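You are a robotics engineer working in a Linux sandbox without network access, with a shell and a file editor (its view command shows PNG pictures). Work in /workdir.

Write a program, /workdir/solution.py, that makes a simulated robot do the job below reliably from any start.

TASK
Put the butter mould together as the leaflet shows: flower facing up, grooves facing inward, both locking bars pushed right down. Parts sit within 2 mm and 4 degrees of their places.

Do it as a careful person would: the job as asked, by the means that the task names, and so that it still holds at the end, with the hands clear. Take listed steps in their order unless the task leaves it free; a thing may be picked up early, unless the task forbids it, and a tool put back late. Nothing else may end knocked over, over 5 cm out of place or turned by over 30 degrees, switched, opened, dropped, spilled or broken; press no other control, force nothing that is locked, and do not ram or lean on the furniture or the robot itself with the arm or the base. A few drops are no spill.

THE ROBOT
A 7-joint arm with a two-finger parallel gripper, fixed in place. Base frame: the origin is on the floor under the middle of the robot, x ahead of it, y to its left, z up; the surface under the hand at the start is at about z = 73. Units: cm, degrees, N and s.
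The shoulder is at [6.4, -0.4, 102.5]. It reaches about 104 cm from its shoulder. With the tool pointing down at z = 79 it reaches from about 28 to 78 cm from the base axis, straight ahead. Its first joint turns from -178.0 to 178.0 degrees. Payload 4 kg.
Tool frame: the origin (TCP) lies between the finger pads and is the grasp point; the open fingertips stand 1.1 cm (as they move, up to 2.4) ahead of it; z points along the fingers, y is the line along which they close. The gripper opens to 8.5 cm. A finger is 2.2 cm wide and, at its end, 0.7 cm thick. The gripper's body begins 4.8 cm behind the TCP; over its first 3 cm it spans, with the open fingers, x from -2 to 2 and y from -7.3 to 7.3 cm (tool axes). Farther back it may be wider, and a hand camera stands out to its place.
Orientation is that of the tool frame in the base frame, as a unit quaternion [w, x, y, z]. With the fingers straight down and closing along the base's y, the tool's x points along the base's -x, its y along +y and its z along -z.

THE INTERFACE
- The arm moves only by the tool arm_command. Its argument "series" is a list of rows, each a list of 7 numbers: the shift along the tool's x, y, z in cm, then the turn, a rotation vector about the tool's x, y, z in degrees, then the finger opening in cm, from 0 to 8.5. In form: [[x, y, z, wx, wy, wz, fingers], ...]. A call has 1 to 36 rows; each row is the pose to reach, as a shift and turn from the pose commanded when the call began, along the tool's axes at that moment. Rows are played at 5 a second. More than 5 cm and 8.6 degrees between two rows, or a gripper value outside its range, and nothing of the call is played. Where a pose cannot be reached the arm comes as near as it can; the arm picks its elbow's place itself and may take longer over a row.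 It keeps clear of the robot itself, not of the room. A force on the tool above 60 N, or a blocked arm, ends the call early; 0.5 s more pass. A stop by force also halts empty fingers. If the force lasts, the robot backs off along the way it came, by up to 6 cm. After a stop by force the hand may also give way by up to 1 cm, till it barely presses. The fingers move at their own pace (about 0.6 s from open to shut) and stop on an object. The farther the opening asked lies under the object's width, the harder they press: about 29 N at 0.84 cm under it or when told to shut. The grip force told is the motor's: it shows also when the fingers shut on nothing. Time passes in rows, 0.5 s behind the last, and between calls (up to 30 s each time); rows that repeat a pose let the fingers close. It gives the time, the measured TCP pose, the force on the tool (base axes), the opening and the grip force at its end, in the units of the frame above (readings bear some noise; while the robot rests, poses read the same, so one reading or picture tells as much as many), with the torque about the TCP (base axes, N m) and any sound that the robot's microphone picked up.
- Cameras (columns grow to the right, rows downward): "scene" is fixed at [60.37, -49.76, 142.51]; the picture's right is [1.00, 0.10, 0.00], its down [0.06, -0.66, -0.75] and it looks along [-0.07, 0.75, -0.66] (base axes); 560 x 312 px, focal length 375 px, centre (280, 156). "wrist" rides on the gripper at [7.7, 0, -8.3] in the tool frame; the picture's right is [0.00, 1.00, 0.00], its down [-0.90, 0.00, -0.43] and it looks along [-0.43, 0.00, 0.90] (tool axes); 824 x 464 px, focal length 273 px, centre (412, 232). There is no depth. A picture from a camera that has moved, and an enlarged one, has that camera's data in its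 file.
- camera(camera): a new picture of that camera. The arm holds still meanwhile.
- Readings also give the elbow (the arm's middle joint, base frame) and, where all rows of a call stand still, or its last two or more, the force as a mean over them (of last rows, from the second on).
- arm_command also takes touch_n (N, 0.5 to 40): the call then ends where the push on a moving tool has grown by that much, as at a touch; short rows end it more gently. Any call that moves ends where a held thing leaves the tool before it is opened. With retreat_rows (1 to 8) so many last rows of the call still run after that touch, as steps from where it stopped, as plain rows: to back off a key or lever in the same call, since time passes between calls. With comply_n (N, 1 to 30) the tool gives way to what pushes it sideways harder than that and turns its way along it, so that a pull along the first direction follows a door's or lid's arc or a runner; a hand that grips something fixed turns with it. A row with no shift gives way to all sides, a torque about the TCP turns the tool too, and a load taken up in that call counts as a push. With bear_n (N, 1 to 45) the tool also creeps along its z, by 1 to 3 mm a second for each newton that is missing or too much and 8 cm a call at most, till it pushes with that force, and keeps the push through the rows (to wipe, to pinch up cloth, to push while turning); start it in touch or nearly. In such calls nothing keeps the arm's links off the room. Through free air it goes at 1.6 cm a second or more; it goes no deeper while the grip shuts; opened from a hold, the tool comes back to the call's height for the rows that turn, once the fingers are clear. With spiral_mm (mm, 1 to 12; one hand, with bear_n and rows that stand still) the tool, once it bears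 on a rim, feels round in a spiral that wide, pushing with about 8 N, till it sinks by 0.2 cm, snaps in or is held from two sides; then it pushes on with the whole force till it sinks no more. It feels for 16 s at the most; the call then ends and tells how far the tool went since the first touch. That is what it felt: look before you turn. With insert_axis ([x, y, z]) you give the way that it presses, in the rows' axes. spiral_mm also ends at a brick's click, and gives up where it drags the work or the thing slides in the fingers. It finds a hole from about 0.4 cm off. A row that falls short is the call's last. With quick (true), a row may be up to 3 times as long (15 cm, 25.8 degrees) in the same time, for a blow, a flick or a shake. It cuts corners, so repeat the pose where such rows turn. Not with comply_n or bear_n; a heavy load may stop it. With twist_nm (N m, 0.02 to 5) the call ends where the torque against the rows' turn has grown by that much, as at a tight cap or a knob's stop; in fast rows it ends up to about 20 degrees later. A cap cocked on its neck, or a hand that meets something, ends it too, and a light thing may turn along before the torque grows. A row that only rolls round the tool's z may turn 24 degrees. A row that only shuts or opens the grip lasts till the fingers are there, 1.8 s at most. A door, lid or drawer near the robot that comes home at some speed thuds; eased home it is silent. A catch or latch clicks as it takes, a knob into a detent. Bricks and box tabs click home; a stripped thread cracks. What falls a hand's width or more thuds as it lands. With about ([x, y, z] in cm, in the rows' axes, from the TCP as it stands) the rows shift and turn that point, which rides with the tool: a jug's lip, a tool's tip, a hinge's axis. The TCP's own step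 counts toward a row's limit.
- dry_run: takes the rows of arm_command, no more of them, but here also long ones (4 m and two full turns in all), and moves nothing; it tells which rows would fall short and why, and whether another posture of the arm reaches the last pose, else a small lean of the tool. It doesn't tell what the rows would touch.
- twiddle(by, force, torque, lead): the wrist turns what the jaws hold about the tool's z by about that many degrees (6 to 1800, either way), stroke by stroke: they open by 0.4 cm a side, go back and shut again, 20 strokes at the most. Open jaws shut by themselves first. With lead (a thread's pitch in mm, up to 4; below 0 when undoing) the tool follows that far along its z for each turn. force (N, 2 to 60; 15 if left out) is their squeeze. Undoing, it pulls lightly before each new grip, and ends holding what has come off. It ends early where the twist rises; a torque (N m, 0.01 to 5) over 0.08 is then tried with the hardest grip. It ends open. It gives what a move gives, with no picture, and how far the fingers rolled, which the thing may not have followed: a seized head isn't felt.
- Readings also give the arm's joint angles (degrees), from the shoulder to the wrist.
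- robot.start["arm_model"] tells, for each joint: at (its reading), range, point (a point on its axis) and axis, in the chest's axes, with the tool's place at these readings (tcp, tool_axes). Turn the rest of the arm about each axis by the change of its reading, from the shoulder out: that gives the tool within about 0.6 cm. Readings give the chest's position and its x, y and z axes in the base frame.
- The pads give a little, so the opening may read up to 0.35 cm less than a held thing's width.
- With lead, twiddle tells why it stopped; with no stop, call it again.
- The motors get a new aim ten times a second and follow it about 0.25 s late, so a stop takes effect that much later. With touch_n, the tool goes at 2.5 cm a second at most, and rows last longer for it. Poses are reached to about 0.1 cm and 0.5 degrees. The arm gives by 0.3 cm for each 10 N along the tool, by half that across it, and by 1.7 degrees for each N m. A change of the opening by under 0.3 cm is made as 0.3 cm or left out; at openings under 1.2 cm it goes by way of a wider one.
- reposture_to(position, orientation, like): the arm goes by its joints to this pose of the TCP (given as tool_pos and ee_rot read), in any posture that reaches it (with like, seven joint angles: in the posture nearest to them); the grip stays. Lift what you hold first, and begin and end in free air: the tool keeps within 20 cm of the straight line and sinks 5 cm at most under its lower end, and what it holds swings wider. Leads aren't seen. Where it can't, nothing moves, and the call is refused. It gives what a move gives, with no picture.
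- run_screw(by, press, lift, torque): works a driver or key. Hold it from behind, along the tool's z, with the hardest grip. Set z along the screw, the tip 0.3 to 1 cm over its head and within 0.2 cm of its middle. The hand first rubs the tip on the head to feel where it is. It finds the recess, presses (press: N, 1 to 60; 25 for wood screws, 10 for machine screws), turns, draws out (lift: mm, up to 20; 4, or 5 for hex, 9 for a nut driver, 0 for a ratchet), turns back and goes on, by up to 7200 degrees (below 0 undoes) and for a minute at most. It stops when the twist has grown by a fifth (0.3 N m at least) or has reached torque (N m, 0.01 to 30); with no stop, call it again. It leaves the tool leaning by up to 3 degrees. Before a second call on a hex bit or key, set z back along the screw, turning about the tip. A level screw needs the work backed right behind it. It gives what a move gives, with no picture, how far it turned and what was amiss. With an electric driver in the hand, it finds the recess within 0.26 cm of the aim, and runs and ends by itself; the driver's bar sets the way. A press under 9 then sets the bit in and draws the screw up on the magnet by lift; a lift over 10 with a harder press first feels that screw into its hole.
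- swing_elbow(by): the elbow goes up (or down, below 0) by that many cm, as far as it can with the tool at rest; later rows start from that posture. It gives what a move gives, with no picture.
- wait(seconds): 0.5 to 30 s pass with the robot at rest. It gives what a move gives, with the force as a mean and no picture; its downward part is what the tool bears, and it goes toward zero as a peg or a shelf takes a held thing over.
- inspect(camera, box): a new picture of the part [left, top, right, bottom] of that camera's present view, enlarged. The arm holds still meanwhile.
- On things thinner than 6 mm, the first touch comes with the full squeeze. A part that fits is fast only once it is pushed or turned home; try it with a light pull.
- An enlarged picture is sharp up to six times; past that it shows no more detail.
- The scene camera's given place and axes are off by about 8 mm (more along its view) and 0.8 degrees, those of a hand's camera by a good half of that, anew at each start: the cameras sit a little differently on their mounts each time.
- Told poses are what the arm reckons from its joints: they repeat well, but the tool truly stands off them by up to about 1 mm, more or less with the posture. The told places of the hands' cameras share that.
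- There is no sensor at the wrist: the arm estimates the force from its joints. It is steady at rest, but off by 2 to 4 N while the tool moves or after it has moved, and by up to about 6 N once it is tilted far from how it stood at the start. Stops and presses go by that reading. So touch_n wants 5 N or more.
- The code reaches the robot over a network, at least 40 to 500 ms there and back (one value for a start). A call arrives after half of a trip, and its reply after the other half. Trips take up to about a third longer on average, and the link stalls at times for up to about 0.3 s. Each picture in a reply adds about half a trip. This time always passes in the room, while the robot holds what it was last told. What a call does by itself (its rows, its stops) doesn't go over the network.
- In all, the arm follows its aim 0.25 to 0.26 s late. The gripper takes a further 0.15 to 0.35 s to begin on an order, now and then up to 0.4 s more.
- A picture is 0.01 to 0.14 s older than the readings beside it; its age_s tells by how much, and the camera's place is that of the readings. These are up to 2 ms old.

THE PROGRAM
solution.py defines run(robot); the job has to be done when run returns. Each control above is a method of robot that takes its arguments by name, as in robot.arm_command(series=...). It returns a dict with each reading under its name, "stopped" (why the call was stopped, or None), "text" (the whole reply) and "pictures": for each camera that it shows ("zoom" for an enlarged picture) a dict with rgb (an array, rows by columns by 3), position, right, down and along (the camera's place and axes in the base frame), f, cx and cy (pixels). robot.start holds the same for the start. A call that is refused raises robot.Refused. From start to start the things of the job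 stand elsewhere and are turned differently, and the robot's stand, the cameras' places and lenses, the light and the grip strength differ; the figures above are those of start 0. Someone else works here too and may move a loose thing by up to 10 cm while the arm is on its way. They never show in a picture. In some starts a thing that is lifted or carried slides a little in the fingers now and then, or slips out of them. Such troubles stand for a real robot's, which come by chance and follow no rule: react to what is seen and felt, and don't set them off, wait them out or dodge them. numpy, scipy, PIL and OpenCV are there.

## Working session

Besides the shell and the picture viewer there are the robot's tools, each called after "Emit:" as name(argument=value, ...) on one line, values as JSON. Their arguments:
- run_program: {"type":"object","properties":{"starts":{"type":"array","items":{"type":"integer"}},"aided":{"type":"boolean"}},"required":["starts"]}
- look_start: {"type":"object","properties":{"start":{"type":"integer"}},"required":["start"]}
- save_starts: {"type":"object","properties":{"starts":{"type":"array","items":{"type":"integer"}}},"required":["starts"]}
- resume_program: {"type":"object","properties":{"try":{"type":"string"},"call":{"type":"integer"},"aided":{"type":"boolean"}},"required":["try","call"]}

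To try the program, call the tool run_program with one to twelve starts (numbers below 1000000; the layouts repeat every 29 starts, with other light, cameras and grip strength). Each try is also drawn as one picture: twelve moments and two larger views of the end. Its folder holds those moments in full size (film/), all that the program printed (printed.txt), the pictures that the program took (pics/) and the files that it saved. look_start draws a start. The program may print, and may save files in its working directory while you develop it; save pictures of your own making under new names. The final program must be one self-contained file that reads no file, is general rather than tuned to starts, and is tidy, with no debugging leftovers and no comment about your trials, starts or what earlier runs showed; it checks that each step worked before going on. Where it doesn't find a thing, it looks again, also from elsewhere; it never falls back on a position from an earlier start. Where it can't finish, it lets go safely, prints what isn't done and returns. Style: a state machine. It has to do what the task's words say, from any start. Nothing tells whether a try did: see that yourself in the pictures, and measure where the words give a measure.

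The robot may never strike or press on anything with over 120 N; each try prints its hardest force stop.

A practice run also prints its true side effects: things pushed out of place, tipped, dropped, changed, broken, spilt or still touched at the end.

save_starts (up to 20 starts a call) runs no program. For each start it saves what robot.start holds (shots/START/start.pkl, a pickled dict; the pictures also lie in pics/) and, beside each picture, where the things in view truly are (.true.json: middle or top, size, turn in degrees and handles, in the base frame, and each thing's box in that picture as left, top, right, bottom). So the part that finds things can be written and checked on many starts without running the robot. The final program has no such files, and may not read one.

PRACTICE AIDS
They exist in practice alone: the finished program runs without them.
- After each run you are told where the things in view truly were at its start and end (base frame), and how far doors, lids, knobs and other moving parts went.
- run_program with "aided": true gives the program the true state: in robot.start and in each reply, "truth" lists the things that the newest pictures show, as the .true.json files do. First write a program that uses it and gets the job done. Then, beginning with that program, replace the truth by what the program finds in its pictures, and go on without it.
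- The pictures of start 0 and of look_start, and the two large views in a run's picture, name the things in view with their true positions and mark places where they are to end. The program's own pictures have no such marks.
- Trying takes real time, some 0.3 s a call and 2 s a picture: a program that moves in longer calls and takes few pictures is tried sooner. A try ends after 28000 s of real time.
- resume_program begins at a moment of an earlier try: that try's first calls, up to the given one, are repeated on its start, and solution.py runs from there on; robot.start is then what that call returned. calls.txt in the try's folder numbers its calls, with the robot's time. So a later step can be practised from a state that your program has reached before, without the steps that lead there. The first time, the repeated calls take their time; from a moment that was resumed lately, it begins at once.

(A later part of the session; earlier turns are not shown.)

View /workdir/dev/sc0.png

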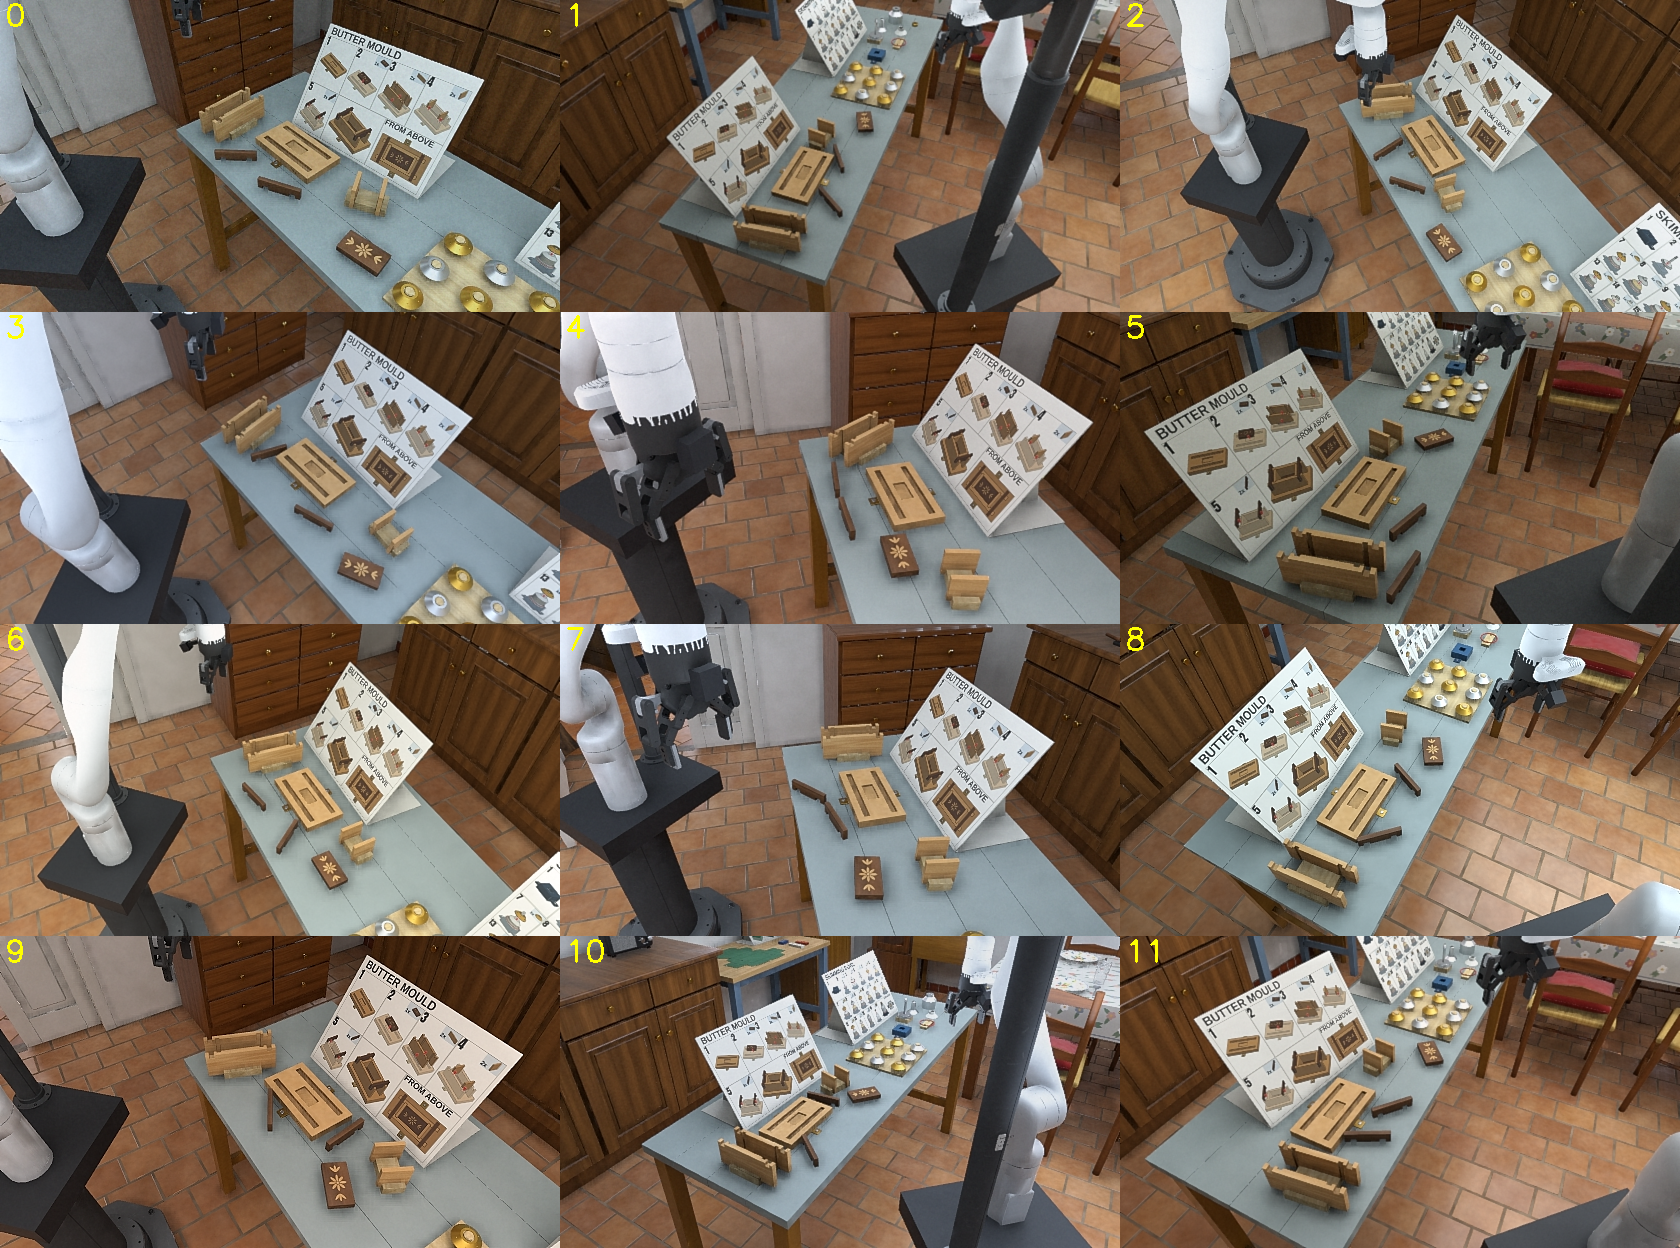

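View /workdir/dev/wr0.png

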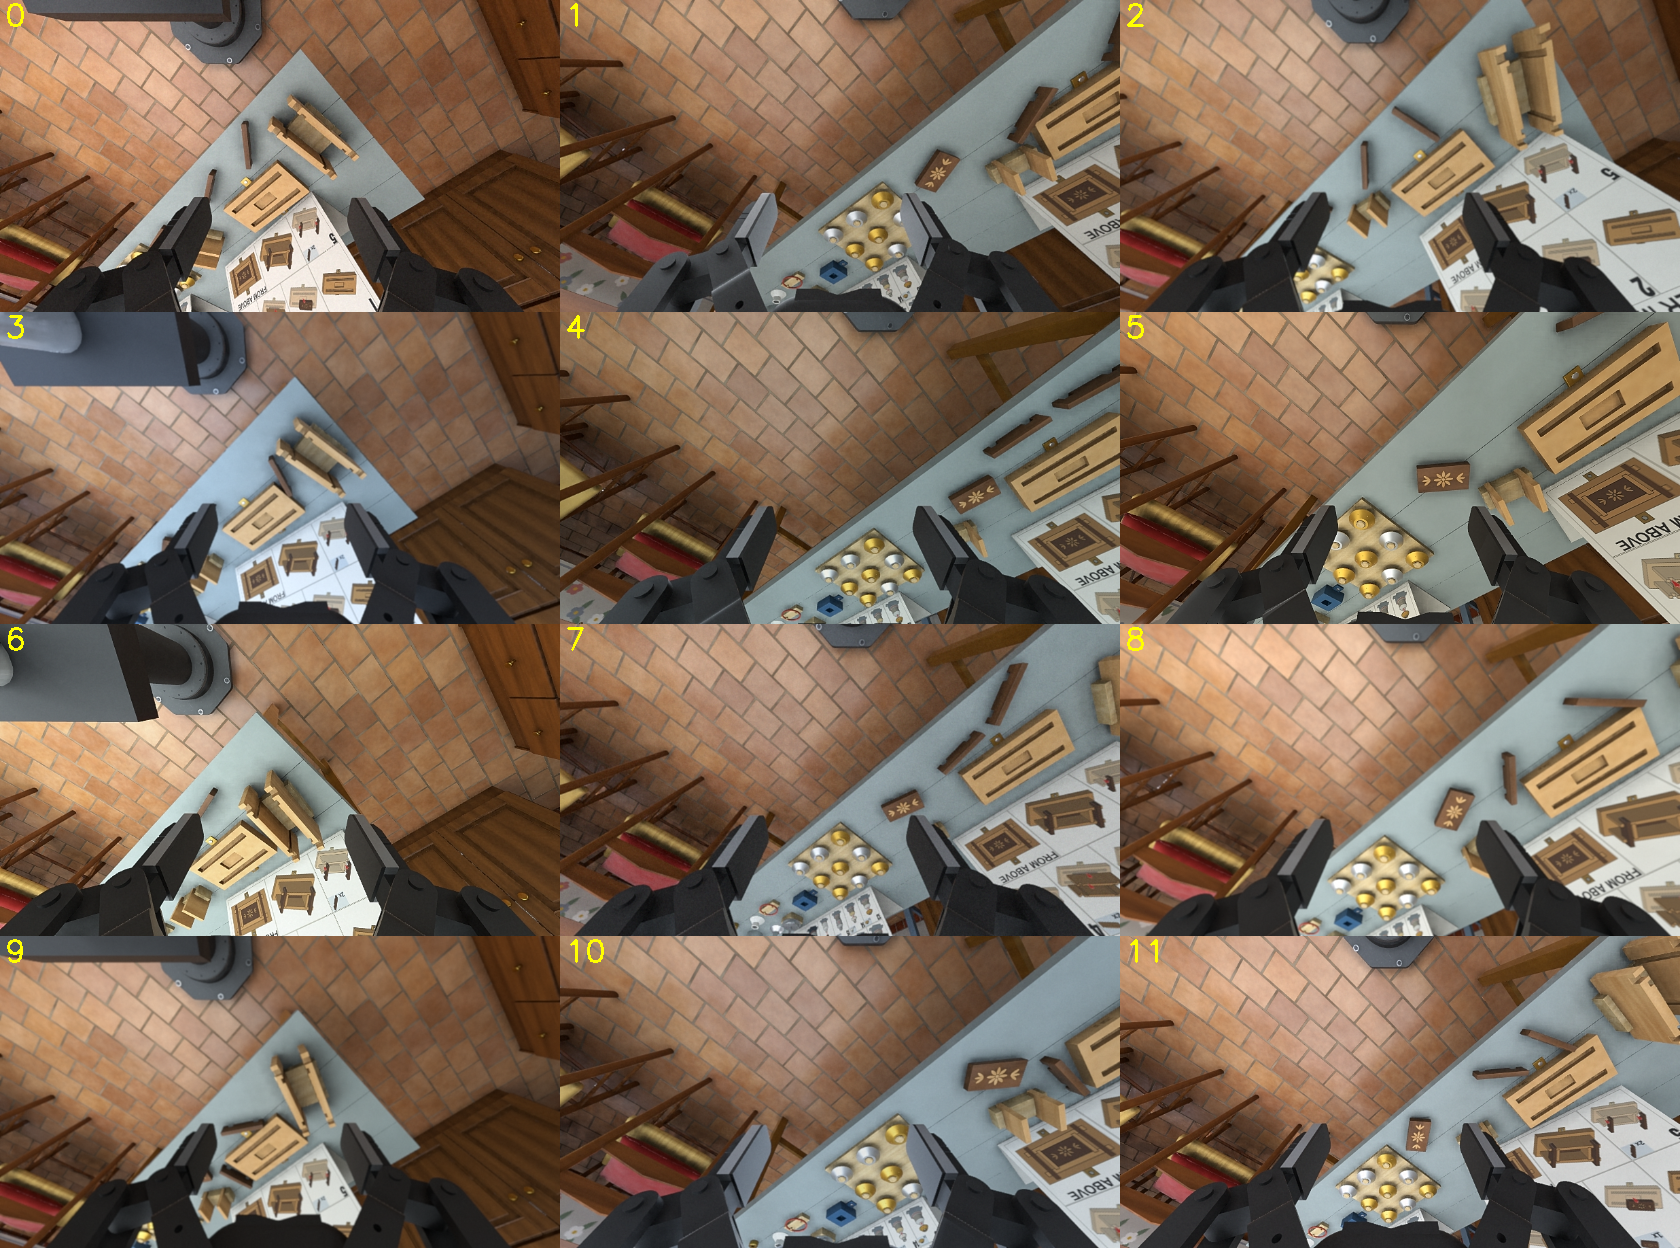

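```bash
cd /workdir; python3 - <<'E'
import json
for s in range(32):
    T={}
    for c in ('scene','wrist'):
        for t in json.load(open(f'shots/{s}/pics/000_{c}.true.json'))['things']:
            if 'cone' in t['name']: continue
            T[(t['name'],tuple(t['centre']))]=t
    print(s,' | '.join(f"{k[0].split()[0][:4]}{k[0].split()[-1][:3]} {k[1][0]:.0f},{k[1][1]:.0f},{k[1][2]} {t['yaw']:.0f}" for k,t in sorted(T.items())))
print({(k[0],tuple(t['size'])) for k,t in T.items()})
E
cat > solution.py <<'E'
import numpy as np
from scipy.spatial.transform import Rotation as R
def run(robot):
    r=robot.inspect(camera='scene',box=[285,15,490,200])
    r=robot.inspect(camera='scene',box=[310,30,410,110])
    r=robot.inspect(camera='scene',box=[380,50,480,140])
    r=robot.inspect(camera='scene',box=[290,80,390,165])
    r=robot.inspect(camera='scene',box=[360,110,460,200])
    r=robot.inspect(camera='scene',box=[190,75,283,150])
    r=robot.inspect(camera='scene',box=[250,110,343,190])
    r=robot.inspect(camera='scene',box=[325,160,418,230])
    r=robot.inspect(camera='scene',box=[210,135,310,205])
    print(r['text'], r['pictures']['zoom']['rgb'].shape, {k:v for k,v in r['pictures']['zoom'].items() if k!='rgb'})
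    r=robot.inspect(camera='wrist',box=[390,130,540,280])
    print(r['text'], r['pictures']['zoom']['rgb'].shape, {k:v for k,v in r['pictures']['zoom'].items() if k!='rgb'})
    r=robot.inspect(camera='wrist',box=[320,230,470,350])
    r=robot.inspect(camera='wrist',box=[0,0,824,464])
    print(r['text'], r['pictures']['zoom']['rgb'].shape, {k:v for k,v in r['pictures']['zoom'].items() if k!='rgb'})
    r=robot.inspect(camera='wrist',box=[200,100,612,332])
    print(r['text'], r['pictures']['zoom']['rgb'].shape, {k:v for k,v in r['pictures']['zoom'].items() if k!='rgb'})
    r=robot.arm_command(series=[[0,0,-1,0,0,0,8.5]])
    print(r['text'], r.keys(), r['pictures'].keys())
E
```

```text
0 carvblo 73,-3,74.1 144 | darkbar 42,24,74.5 92 | darkbar 54,13,74.5 72 | longboa 36,41,77.4 -129 | longboa 41,37,77.4 51 | shorboa 72,12,76.9 -17 | shorboa 78,10,76.9 -17 | slotres 39,39,74.2 -39
1 carvblo 66,6,74.1 -21 | darkbar 37,32,74.5 101 | darkbar 52,22,74.5 80 | longboa 30,53,77.4 -126 | longboa 35,49,77.4 54 | shorboa 62,26,76.9 -53 | shorboa 66,21,76.9 -53
2 carvblo 70,-4,74.1 -39 | darkbar 45,22,74.5 147 | darkbar 55,10,74.5 -93 | leaflea 68,45,86.3 -38 | longboa 37,42,77.4 -153 | longboa 40,37,77.4 27 | shorboa 65,13,76.9 -53 | shorboa 69,8,76.9 -53 | slotres 67,11,74.2 -53 | slotres 38,39,74.2 -63
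3 carvblo 63,7,74.1 -18 | darkbar 37,40,74.5 116 | darkbar 51,20,74.5 -116 | longboa 28,50,77.4 -127 | longboa 33,47,77.4 53 | shorboa 68,19,76.9 -51 | shorboa 72,14,76.9 -51 | slotres 31,48,74.2 -37
4 carvblo 68,13,74.1 -51 | darkbar 45,28,74.5 37 | darkbar 54,17,74.5 44 | longboa 40,44,77.4 -105 | longboa 46,43,77.4 75 | shorboa 80,16,76.9 -61 | shorboa 83,10,76.9 -61
5 carvblo 63,11,74.1 96 | darkbar 24,36,74.5 38 | darkbar 37,30,74.5 26 | longboa 28,50,77.4 -125 | longboa 32,46,77.4 55 | peggboa 86,-6,75.0 -45 | shorboa 64,27,76.9 -58 | shorboa 68,22,76.9 -58 | slotres 66,24,74.2 -58
6 carvblo 63,13,74.1 134 | darkbar 35,30,74.5 56 | darkbar 49,19,74.5 -10 | longboa 33,50,77.4 -143 | longboa 37,46,77.4 37 | shorboa 66,24,76.9 -46 | shorboa 70,20,76.9 -46 | slotres 35,48,74.2 -53
7 carvblo 70,11,74.1 -59 | darkbar 44,27,74.5 -95 | darkbar 56,22,74.5 -124 | longboa 40,54,77.4 -141 | longboa 44,49,77.4 39 | shorboa 79,22,76.9 -54 | shorboa 82,18,76.9 -54
8 carvblo 68,10,74.1 164 | darkbar 45,32,74.5 179 | darkbar 60,20,74.5 -73 | longboa 37,51,77.4 -130 | longboa 42,47,77.4 50 | shorboa 76,20,76.9 -32 | shorboa 81,17,76.9 -32 | slotres 79,18,74.2 -32
9 carvblo 72,10,74.1 -73 | darkbar 53,26,74.5 -167 | darkbar 72,22,74.5 141 | longboa 40,44,77.4 -156 | longboa 43,38,77.4 24 | shorboa 81,18,76.9 -74 | shorboa 83,12,76.9 -74 | slotres 41,41,74.2 -66
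10 carvblo 60,18,74.1 -84 | darkbar 36,41,74.5 -81 | darkbar 60,32,74.5 144 | longboa 32,58,77.4 -135 | longboa 36,53,77.4 45 | peggboa 86,2,75.0 -45 | shorboa 66,29,76.9 -59 | shorboa 69,24,76.9 -59
11 carvblo 72,10,74.1 -5 | darkbar 47,36,74.5 162 | darkbar 54,28,74.5 5 | longboa 36,52,77.4 -127 | longboa 41,48,77.4 53 | shorboa 71,28,76.9 -53 | shorboa 75,23,76.9 -53 | slotres 73,26,74.2 -53
12 carvblo 77,6,74.1 -127 | darkbar 41,29,74.5 161 | darkbar 53,18,74.5 47 | longboa 38,44,77.4 -141 | longboa 42,40,77.4 39 | shorboa 68,21,76.9 -54 | shorboa 72,16,76.9 -54 | slotres 70,18,74.2 -54
13 carvblo 84,6,74.1 -59 | darkbar 44,29,74.5 -155 | darkbar 59,15,74.5 -20 | longboa 37,44,77.4 -125 | longboa 42,41,77.4 55 | shorboa 73,17,76.9 -41 | shorboa 77,13,76.9 -41
14 carvblo 47,34,74.1 -42 | darkbar 40,42,74.5 -7 | darkbar 54,28,74.5 118 | longboa 31,58,77.4 -150 | longboa 34,53,77.4 30 | shorboa 63,24,76.9 -47 | shorboa 67,20,76.9 -47 | slotres 33,56,74.2 -60
15 carvblo 72,13,74.1 110 | darkbar 37,31,74.5 159 | darkbar 58,10,74.5 74 | longboa 30,44,77.4 -125 | longboa 35,40,77.4 55 | peggboa 86,-6,75.0 -45 | shorboa 59,22,76.9 -11 | shorboa 65,20,76.9 -11 | slotres 62,21,74.2 -11
16 carvblo 63,16,74.1 103 | darkbar 45,29,74.5 107 | darkbar 54,24,74.5 83 | longboa 36,49,77.4 -155 | longboa 39,44,77.4 25 | shorboa 73,23,76.9 -50 | shorboa 77,19,76.9 -50 | slotres 38,46,74.2 -65
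17 carvblo 63,10,74.1 -103 | darkbar 39,34,74.5 -114 | darkbar 55,18,74.5 -103 | longboa 32,50,77.4 -155 | longboa 35,45,77.4 25 | shorboa 70,19,76.9 -14 | shorboa 76,18,76.9 -14 | slotres 73,19,74.2 -14
18 carvblo 68,10,74.1 0 | darkbar 44,29,74.5 -120 | darkbar 53,21,74.5 -6 | longboa 33,48,77.4 -126 | longboa 38,44,77.4 54 | shorboa 71,23,76.9 -18 | shorboa 76,21,76.9 -18
19 carvblo 50,16,74.1 -47 | darkbar 32,34,74.5 92 | darkbar 42,26,74.5 87 | longboa 29,55,77.4 -126 | longboa 34,51,77.4 54 | shorboa 57,25,76.9 -66 | shorboa 59,20,76.9 -66 | slotres 31,53,74.2 -36
20 carvblo 53,18,74.1 97 | darkbar 74,6,74.5 -94 | darkbar 82,-11,74.5 -172 | leaflea 50,-12,86.3 89 | longboa 71,-24,77.4 -166 | longboa 72,-30,77.4 14 | shorboa 70,13,76.9 87 | shorboa 70,19,76.9 87 | slotres 70,16,74.2 87
21 carvblo 69,6,74.1 92 | darkbar 47,26,74.5 102 | darkbar 62,22,74.5 113 | longboa 34,45,77.4 -133 | longboa 39,41,77.4 47 | shorboa 72,23,76.9 -52 | shorboa 76,18,76.9 -52
22 carvblo 71,-0,74.1 -82 | darkbar 43,29,74.5 -18 | darkbar 56,9,74.5 177 | longboa 35,43,77.4 -128 | longboa 39,39,77.4 52 | shorboa 74,17,76.9 -45 | shorboa 78,13,76.9 -45
23 carvblo 66,3,74.1 -18 | darkbar 41,33,74.5 -17 | darkbar 48,22,74.5 -112 | longboa 36,48,77.4 -154 | longboa 39,43,77.4 26 | shorboa 68,19,76.9 -59 | shorboa 71,14,76.9 -59
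24 carvblo 65,11,74.1 -105 | darkbar 40,36,74.5 -7 | darkbar 50,29,74.5 30 | longboa 39,54,77.4 -137 | longboa 44,50,77.4 43 | shorboa 75,20,76.9 -58 | shorboa 79,15,76.9 -58
25 carvblo 63,6,74.1 -121 | darkbar 44,21,74.5 -147 | darkbar 54,12,74.5 -139 | leaflea 72,45,86.3 -45 | longboa 40,42,77.4 -123 | longboa 45,38,77.4 57 | shorboa 74,20,76.9 -40 | shorboa 79,16,76.9 -40 | slotres 43,40,74.2 -33
26 carvblo 65,-4,74.1 -27 | darkbar 44,18,74.5 151 | darkbar 54,8,74.5 -110 | leaflea 68,39,86.3 -47 | longboa 40,38,77.4 -134 | longboa 44,34,77.4 46 | shorboa 69,13,76.9 -77 | shorboa 70,8,76.9 -77 | slotres 42,36,74.2 -44
27 carvblo 76,6,74.1 -26 | darkbar 57,10,74.5 35 | darkbar 63,14,74.5 84 | longboa 41,42,77.4 -131 | longboa 45,38,77.4 49 | shorboa 77,18,76.9 -18 | shorboa 83,16,76.9 -18 | slotres 43,40,74.2 -41
28 carvblo 74,-2,74.1 -51 | darkbar 44,34,74.5 -66 | darkbar 46,12,74.5 -132 | longboa 35,42,77.4 -136 | longboa 39,37,77.4 44 | shorboa 60,10,76.9 -45 | shorboa 65,6,76.9 -45 | slotres 62,8,74.2 -45
29 carvblo 73,-3,74.1 144 | darkbar 42,24,74.5 92 | darkbar 54,13,74.5 72 | longboa 36,41,77.4 -129 | longboa 41,37,77.4 51 | shorboa 72,12,76.9 -17 | shorboa 78,10,76.9 -17
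30 carvblo 66,6,74.1 -21 | darkbar 37,32,74.5 101 | darkbar 52,22,74.5 80 | longboa 30,53,77.4 -126 | longboa 35,49,77.4 54 | shorboa 62,26,76.9 -53 | shorboa 66,21,76.9 -53 | slotres 64,24,74.2 -53
31 carvblo 70,-4,74.1 -39 | darkbar 45,22,74.5 147 | darkbar 55,10,74.5 -93 | leaflea 68,45,86.3 -38 | longboa 37,42,77.4 -153 | longboa 40,37,77.4 27 | shorboa 65,13,76.9 -53 | shorboa 69,8,76.9 -53 | slotres 38,39,74.2 -63
{('leaflet', (42.0, 19.3, 26.5)), ('dark locking bar', (1.2, 11.2, 3.0)), ('short end board', (1.0, 6.5, 6.2)), ('long grooved board', (18.0, 1.4, 7.2)), ('carved flower block', (9.8, 5.5, 2.2)), ('slotted side rest', (9.6, 10.0, 2.4))}
```

Emit:
run_program(starts=[0], aided=true)

```text
start 0: the program ran to its end; ended at 7 s after 14 calls; force stops 0; side effects: none; picture: runs/004_start0/film.png
truly, at the start (base frame, cm): carved flower block middle [73.1, -3.3, 74.1], turned 144.0 degrees; long grooved board middle [36.3, 40.6, 77.4], turned -129.0 degrees; short end board middle [72.1, 11.8, 76.9], turned -17.0 degrees; dark locking bar middle [41.7, 24.1, 74.5], turned 92.0 degrees; long grooved board middle [40.9, 36.8, 77.4], turned 51.0 degrees; short end board middle [77.9, 10.1, 76.9], turned -17.0 degrees; dark locking bar middle [54.2, 13.3, 74.5], turned 72.0 degrees; slotted side rest middle [38.6, 38.7, 74.2], turned -39.0 degrees
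truly, at the end (base frame, cm): carved flower block middle [73.1, -3.3, 74.1], turned 144.0 degrees; long grooved board middle [36.3, 40.6, 77.4], turned -129.0 degrees; short end board middle [72.1, 11.8, 76.9], turned -17.0 degrees; dark locking bar middle [41.7, 24.1, 74.5], turned 92.0 degrees; long grooved board middle [40.9, 36.8, 77.4], turned 51.0 degrees; short end board middle [77.9, 10.1, 76.9], turned -17.0 degrees; dark locking bar middle [54.2, 13.3, 74.5], turned 72.0 degrees; slotted side rest middle [38.6, 38.7, 74.2], turned -39.0 degrees
4.46 times; it has an f, cx and cy of its own (312, 560, 3) {'position': array([ 60.37, -49.76, 142.51]), 'right': array([0.9953, 0.0967, 0.    ]), 'down': array([ 0.0641, -0.6596, -0.7489]), 'along': array([-0.0724,  0.7454, -0.6627]), 'f': 1672.1, 'cx': 369.1, 'cy': 93.6, 'age_s': 0.067}
3.09 times; it has an f, cx and cy of its own (464, 824, 3) {'position': array([ 25.46,  31.8 , 115.28]), 'right': array([ 2.1e-03,  1.0e+00, -2.0e-04]), 'down': array([ 0.9041, -0.0019,  0.4274]), 'along': array([ 0.4274, -0.0011, -0.9041]), 'f': 844.1, 'cx': 248.1, 'cy': 315.5, 'age_s': 0.039}
1.00 times; it has an f, cx and cy of its own (464, 824, 3) {'position': array([ 25.46,  31.8 , 115.28]), 'right': array([ 2.1e-03,  1.0e+00, -1.0e-04]), 'down': array([ 0.9041, -0.0019,  0.4274]), 'along': array([ 0.4274, -0.001 , -0.9041]), 'f': 272.9, 'cx': 412.0, 'cy': 232.0, 'age_s': 0.033}
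2.00 times; it has an f, cx and cy of its own (464, 824, 3) {'position': array([ 25.46,  31.8 , 115.28]), 'right': array([ 2.1e-03,  1.0e+00, -1.0e-04]), 'down': array([ 0.9041, -0.0019,  0.4274]), 'along': array([ 0.4274, -0.0011, -0.9041]), 'f': 545.8, 'cx': 424.0, 'cy': 264.0, 'age_s': 0.038}
clock: 6.5
tool_pos: [33.23, 31.79, 107.91]
ee_rot: [-0.001, 0.0, 1.0, 0.0]
contact_force: [0.5, 0.0, 0.2]
wrist_torque: [-0.03, -0.01, -0.08]
finger_gap: 8.51
grasp_force: 0.1
joint angles: [48.6, 14.8, -0.8, 83.1, 0.2, 82.2, 130.6]
elbow: [13.5, 7.7, 143.18]
joints allow a turn about the tool's z of: [360.0, -50.0]
chest position: [-0.01, 0.0, 102.49]
chest axes: [[1.0, 0.0, 0.0], [0.0, 1.0, 0.0], [0.0, 0.0, 1.0]] dict_keys(['stopped', 'text', 'clock', 'tool_pos', 'ee_rot', 'contact_force', 'wrist_torque', 'finger_gap', 'grasp_force', 'joint angles', 'elbow', "joints allow a turn about the tool's z of", 'chest position', 'chest axes', 'truth', 'pictures']) dict_keys([])
```

```bash
cd /workdir; ls -R runs/004_start0 | head -70; cat > dev/mont.py <<'E'
import sys,cv2,numpy as np
out=sys.argv[1];cols=int(sys.argv[2]);W=int(sys.argv[3]);fs=sys.argv[4:]
L=[]
for f in fs:
    a=cv2.imread(f);h=int(W*464/824);a=cv2.resize(a,(W,h),interpolation=cv2.INTER_CUBIC if W>a.shape[1] else cv2.INTER_AREA);cv2.putText(a,f.split('/')[-1],(3,14),0,.45,(0,255,255),1);L.append(a)
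while len(L)%cols:L.append(L[0]*0)
cv2.imwrite(out,np.vstack([np.hstack(L[i:i+cols]) for i in range(0,len(L),cols)]))
E
python3 dev/mont.py dev/a.png 2 900 $(ls runs/004_start0/pics/*zoom*.png | head -6); python3 dev/mont.py dev/b.png 2 900 $(ls runs/004_start0/pics/*zoom*.png | tail -7|head -5)
```

```text
runs/004_start0:
calls.txt
film
film.png
pics
printed.txt
solution.py

runs/004_start0/film:
00_0s.png
01_0s.png
02_0s.png
03_5s.png
04_5s.png
05_5s.png
06_5s.png
07_5s.png
08_5s.png
09_7s.png
10_7s.png
11_7s.png

runs/004_start0/pics:
000_scene.json
000_scene.png
000_wrist.json
000_wrist.png
001_zoom.json
001_zoom.png
002_zoom.json
002_zoom.png
003_zoom.json
003_zoom.png
004_zoom.json
004_zoom.png
005_zoom.json
005_zoom.png
006_zoom.json
006_zoom.png
007_zoom.json
007_zoom.png
008_zoom.json
008_zoom.png
009_zoom.json
009_zoom.png
010_zoom.json
010_zoom.png
011_zoom.json
011_zoom.png
012_zoom.json
012_zoom.png
013_zoom.json
013_zoom.png
```

View /workdir/dev/a.png

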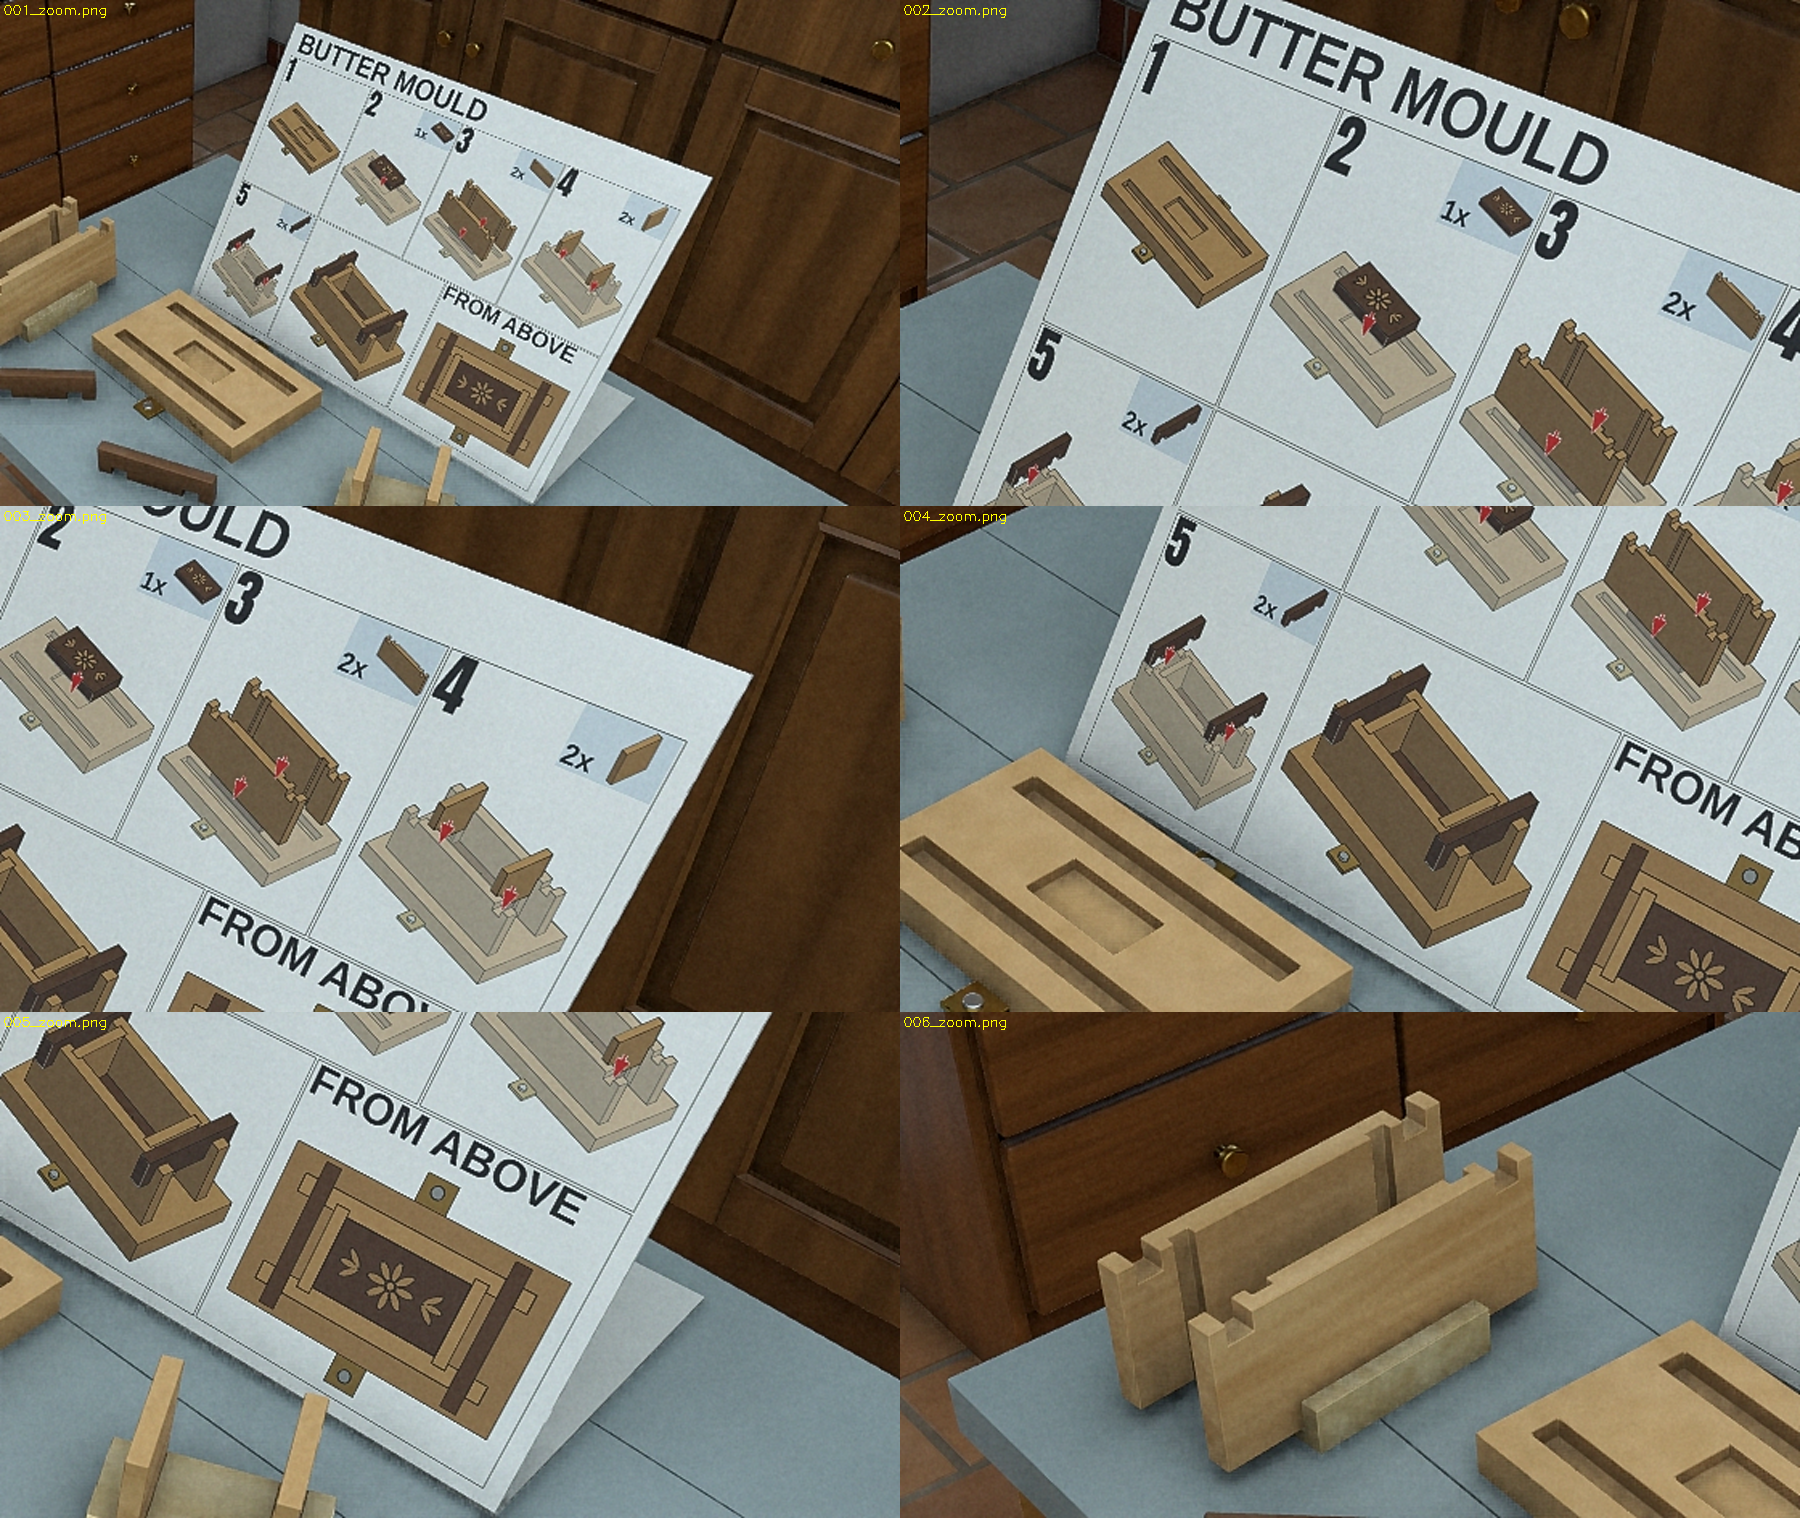

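View /workdir/dev/b.png

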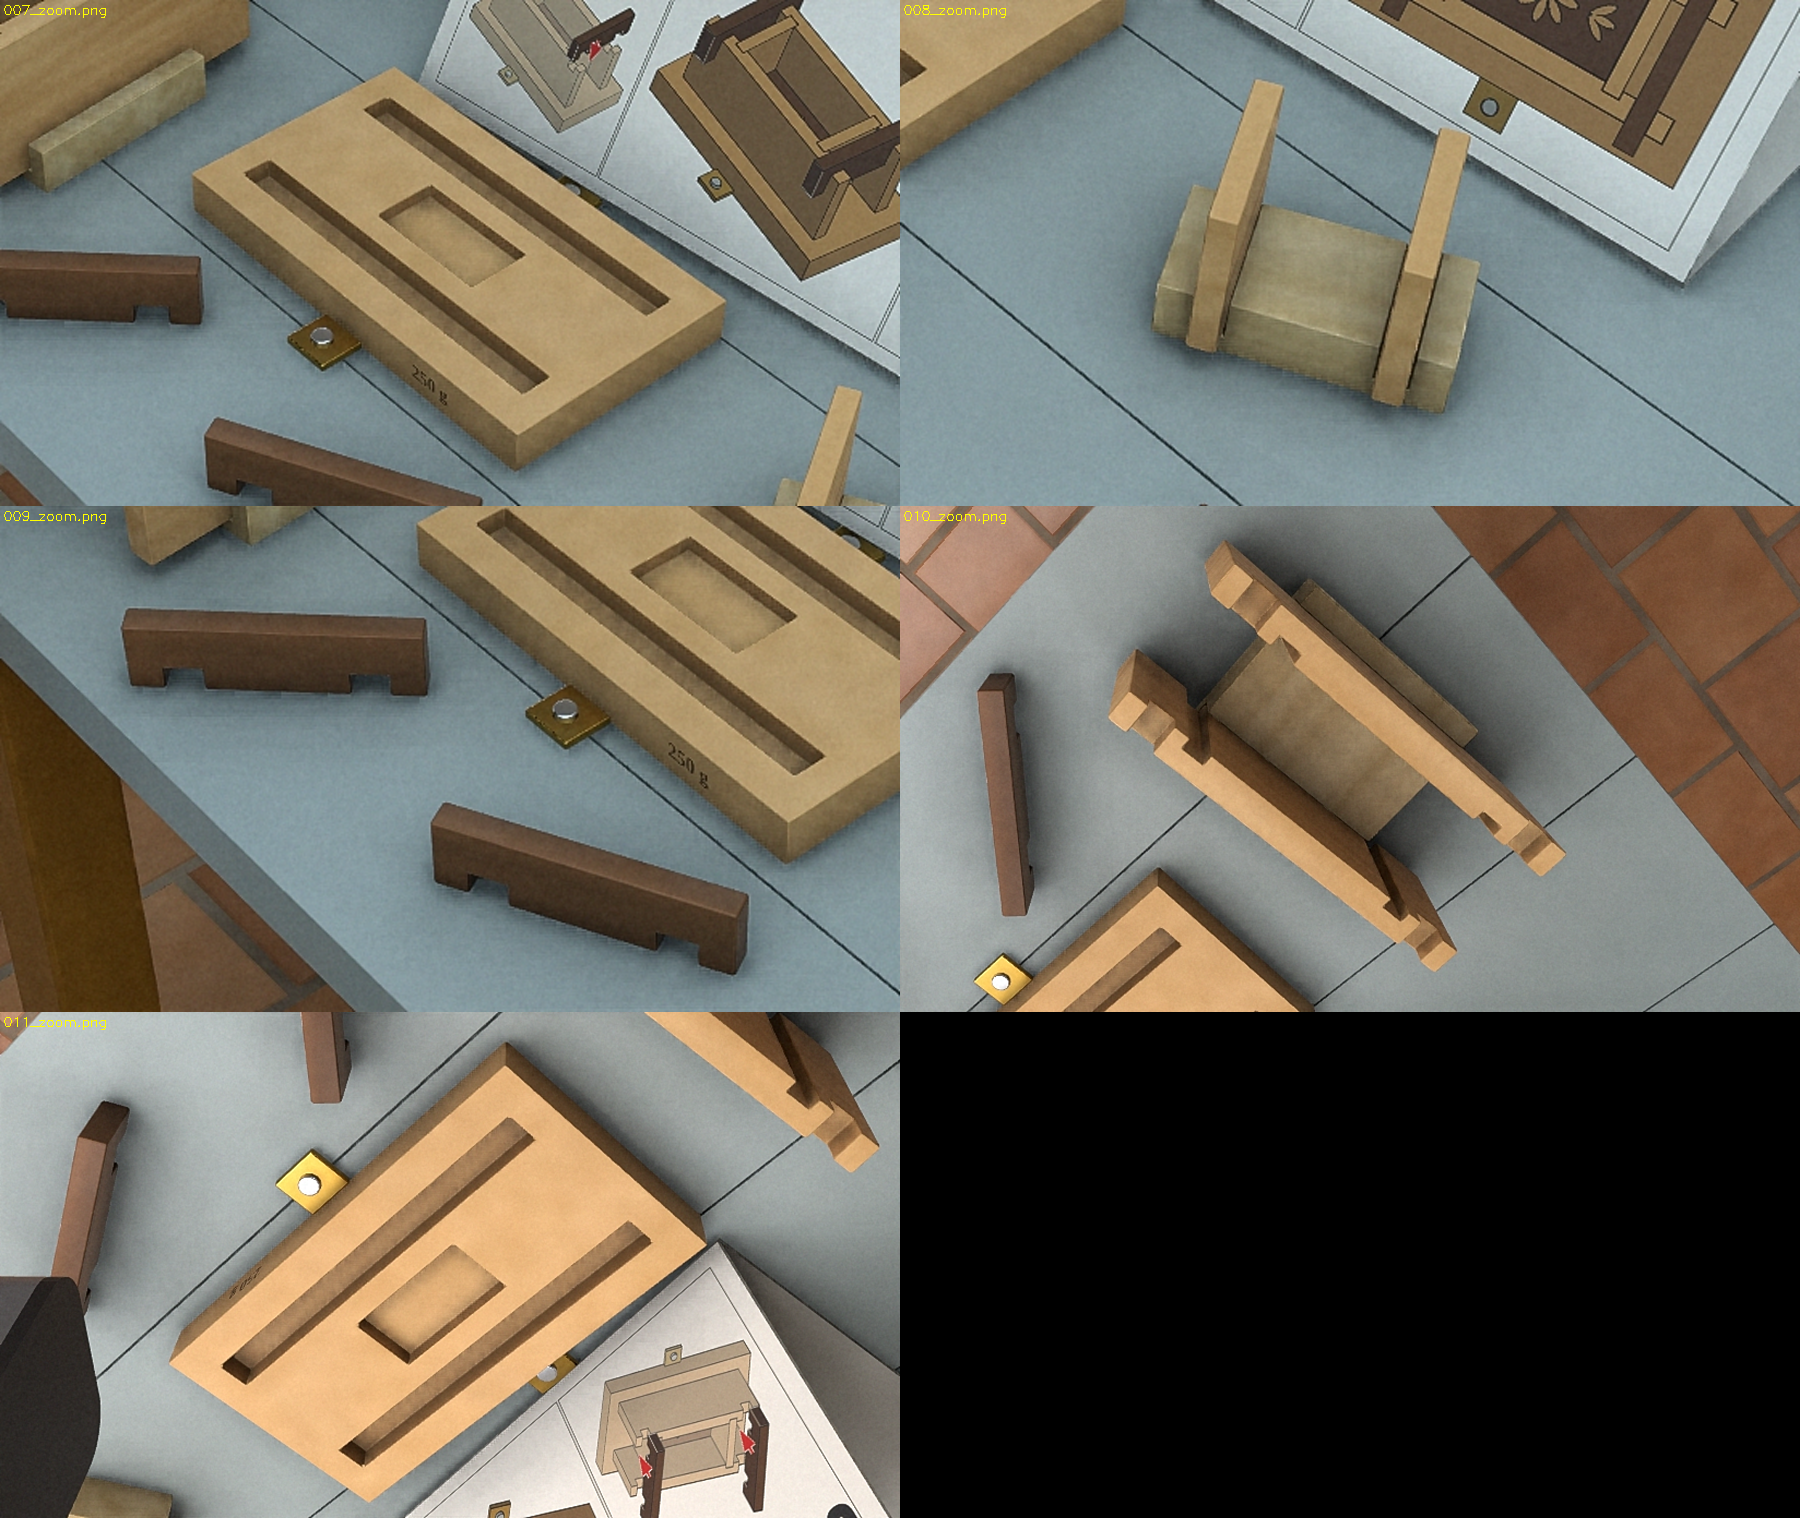

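View /workdir/runs/004_start0/film.png

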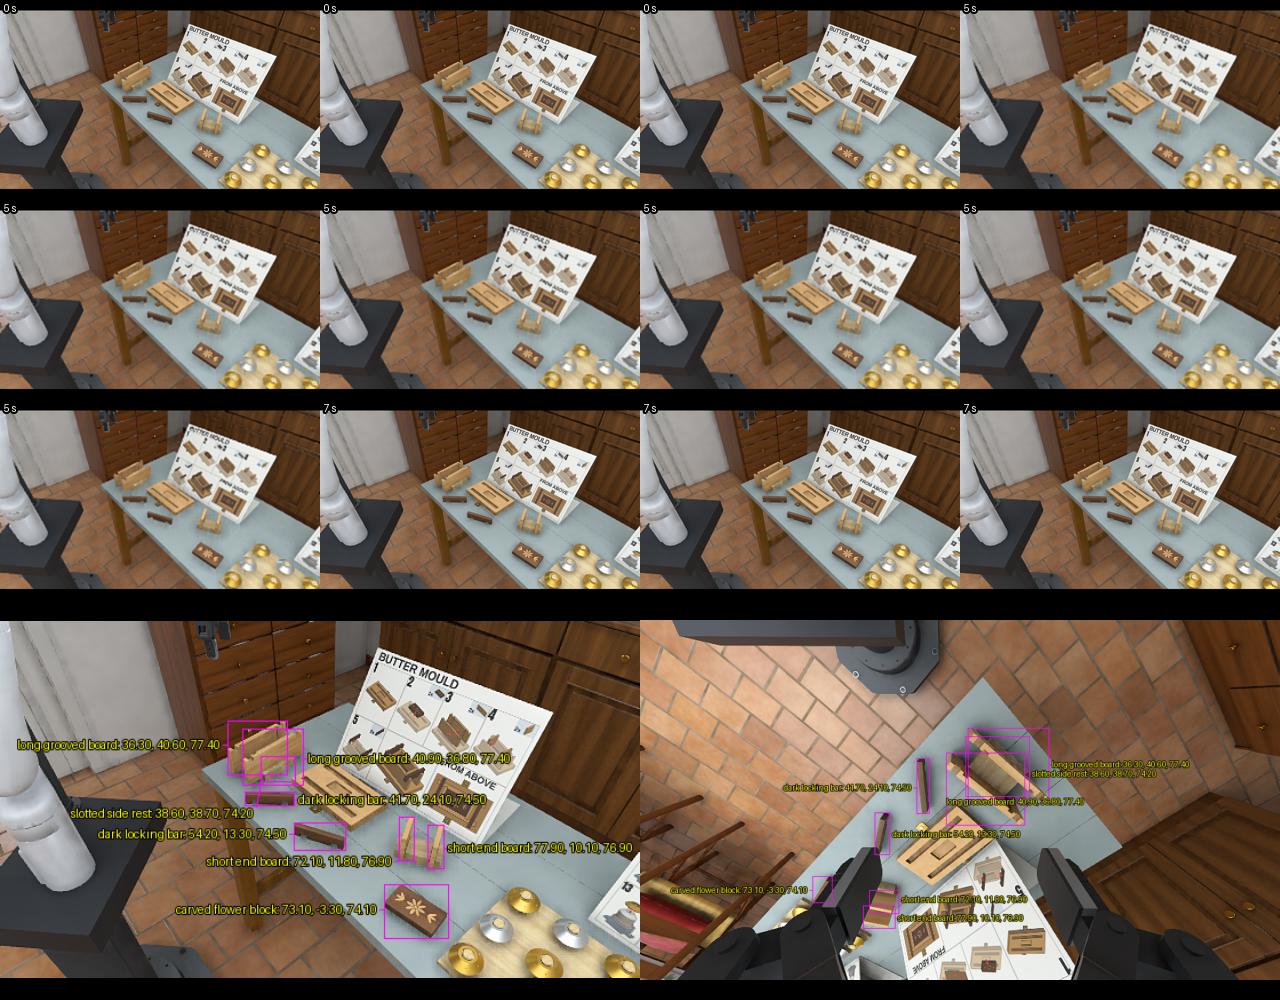

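```bash
cd /workdir; cat runs/004_start0/calls.txt; python3 - <<'E'
import cv2,numpy as np
L=[cv2.imread(f'shots/{s}/pics/000_scene.png') for s in (14,20,25,26,27,28)]
cv2.imwrite('dev/a.png',np.vstack([np.hstack(L[:3]),np.hstack(L[3:])]))
E
```

```text
1 0.1 s inspect
2 0.6 s inspect
3 1.0 s inspect
4 1.5 s inspect
5 1.9 s inspect
6 2.3 s inspect
7 2.7 s inspect
8 3.2 s inspect
9 3.6 s inspect
10 4.0 s inspect
11 4.5 s inspect
12 5.0 s inspect
13 5.4 s inspect
14 6.5 s arm_command
```

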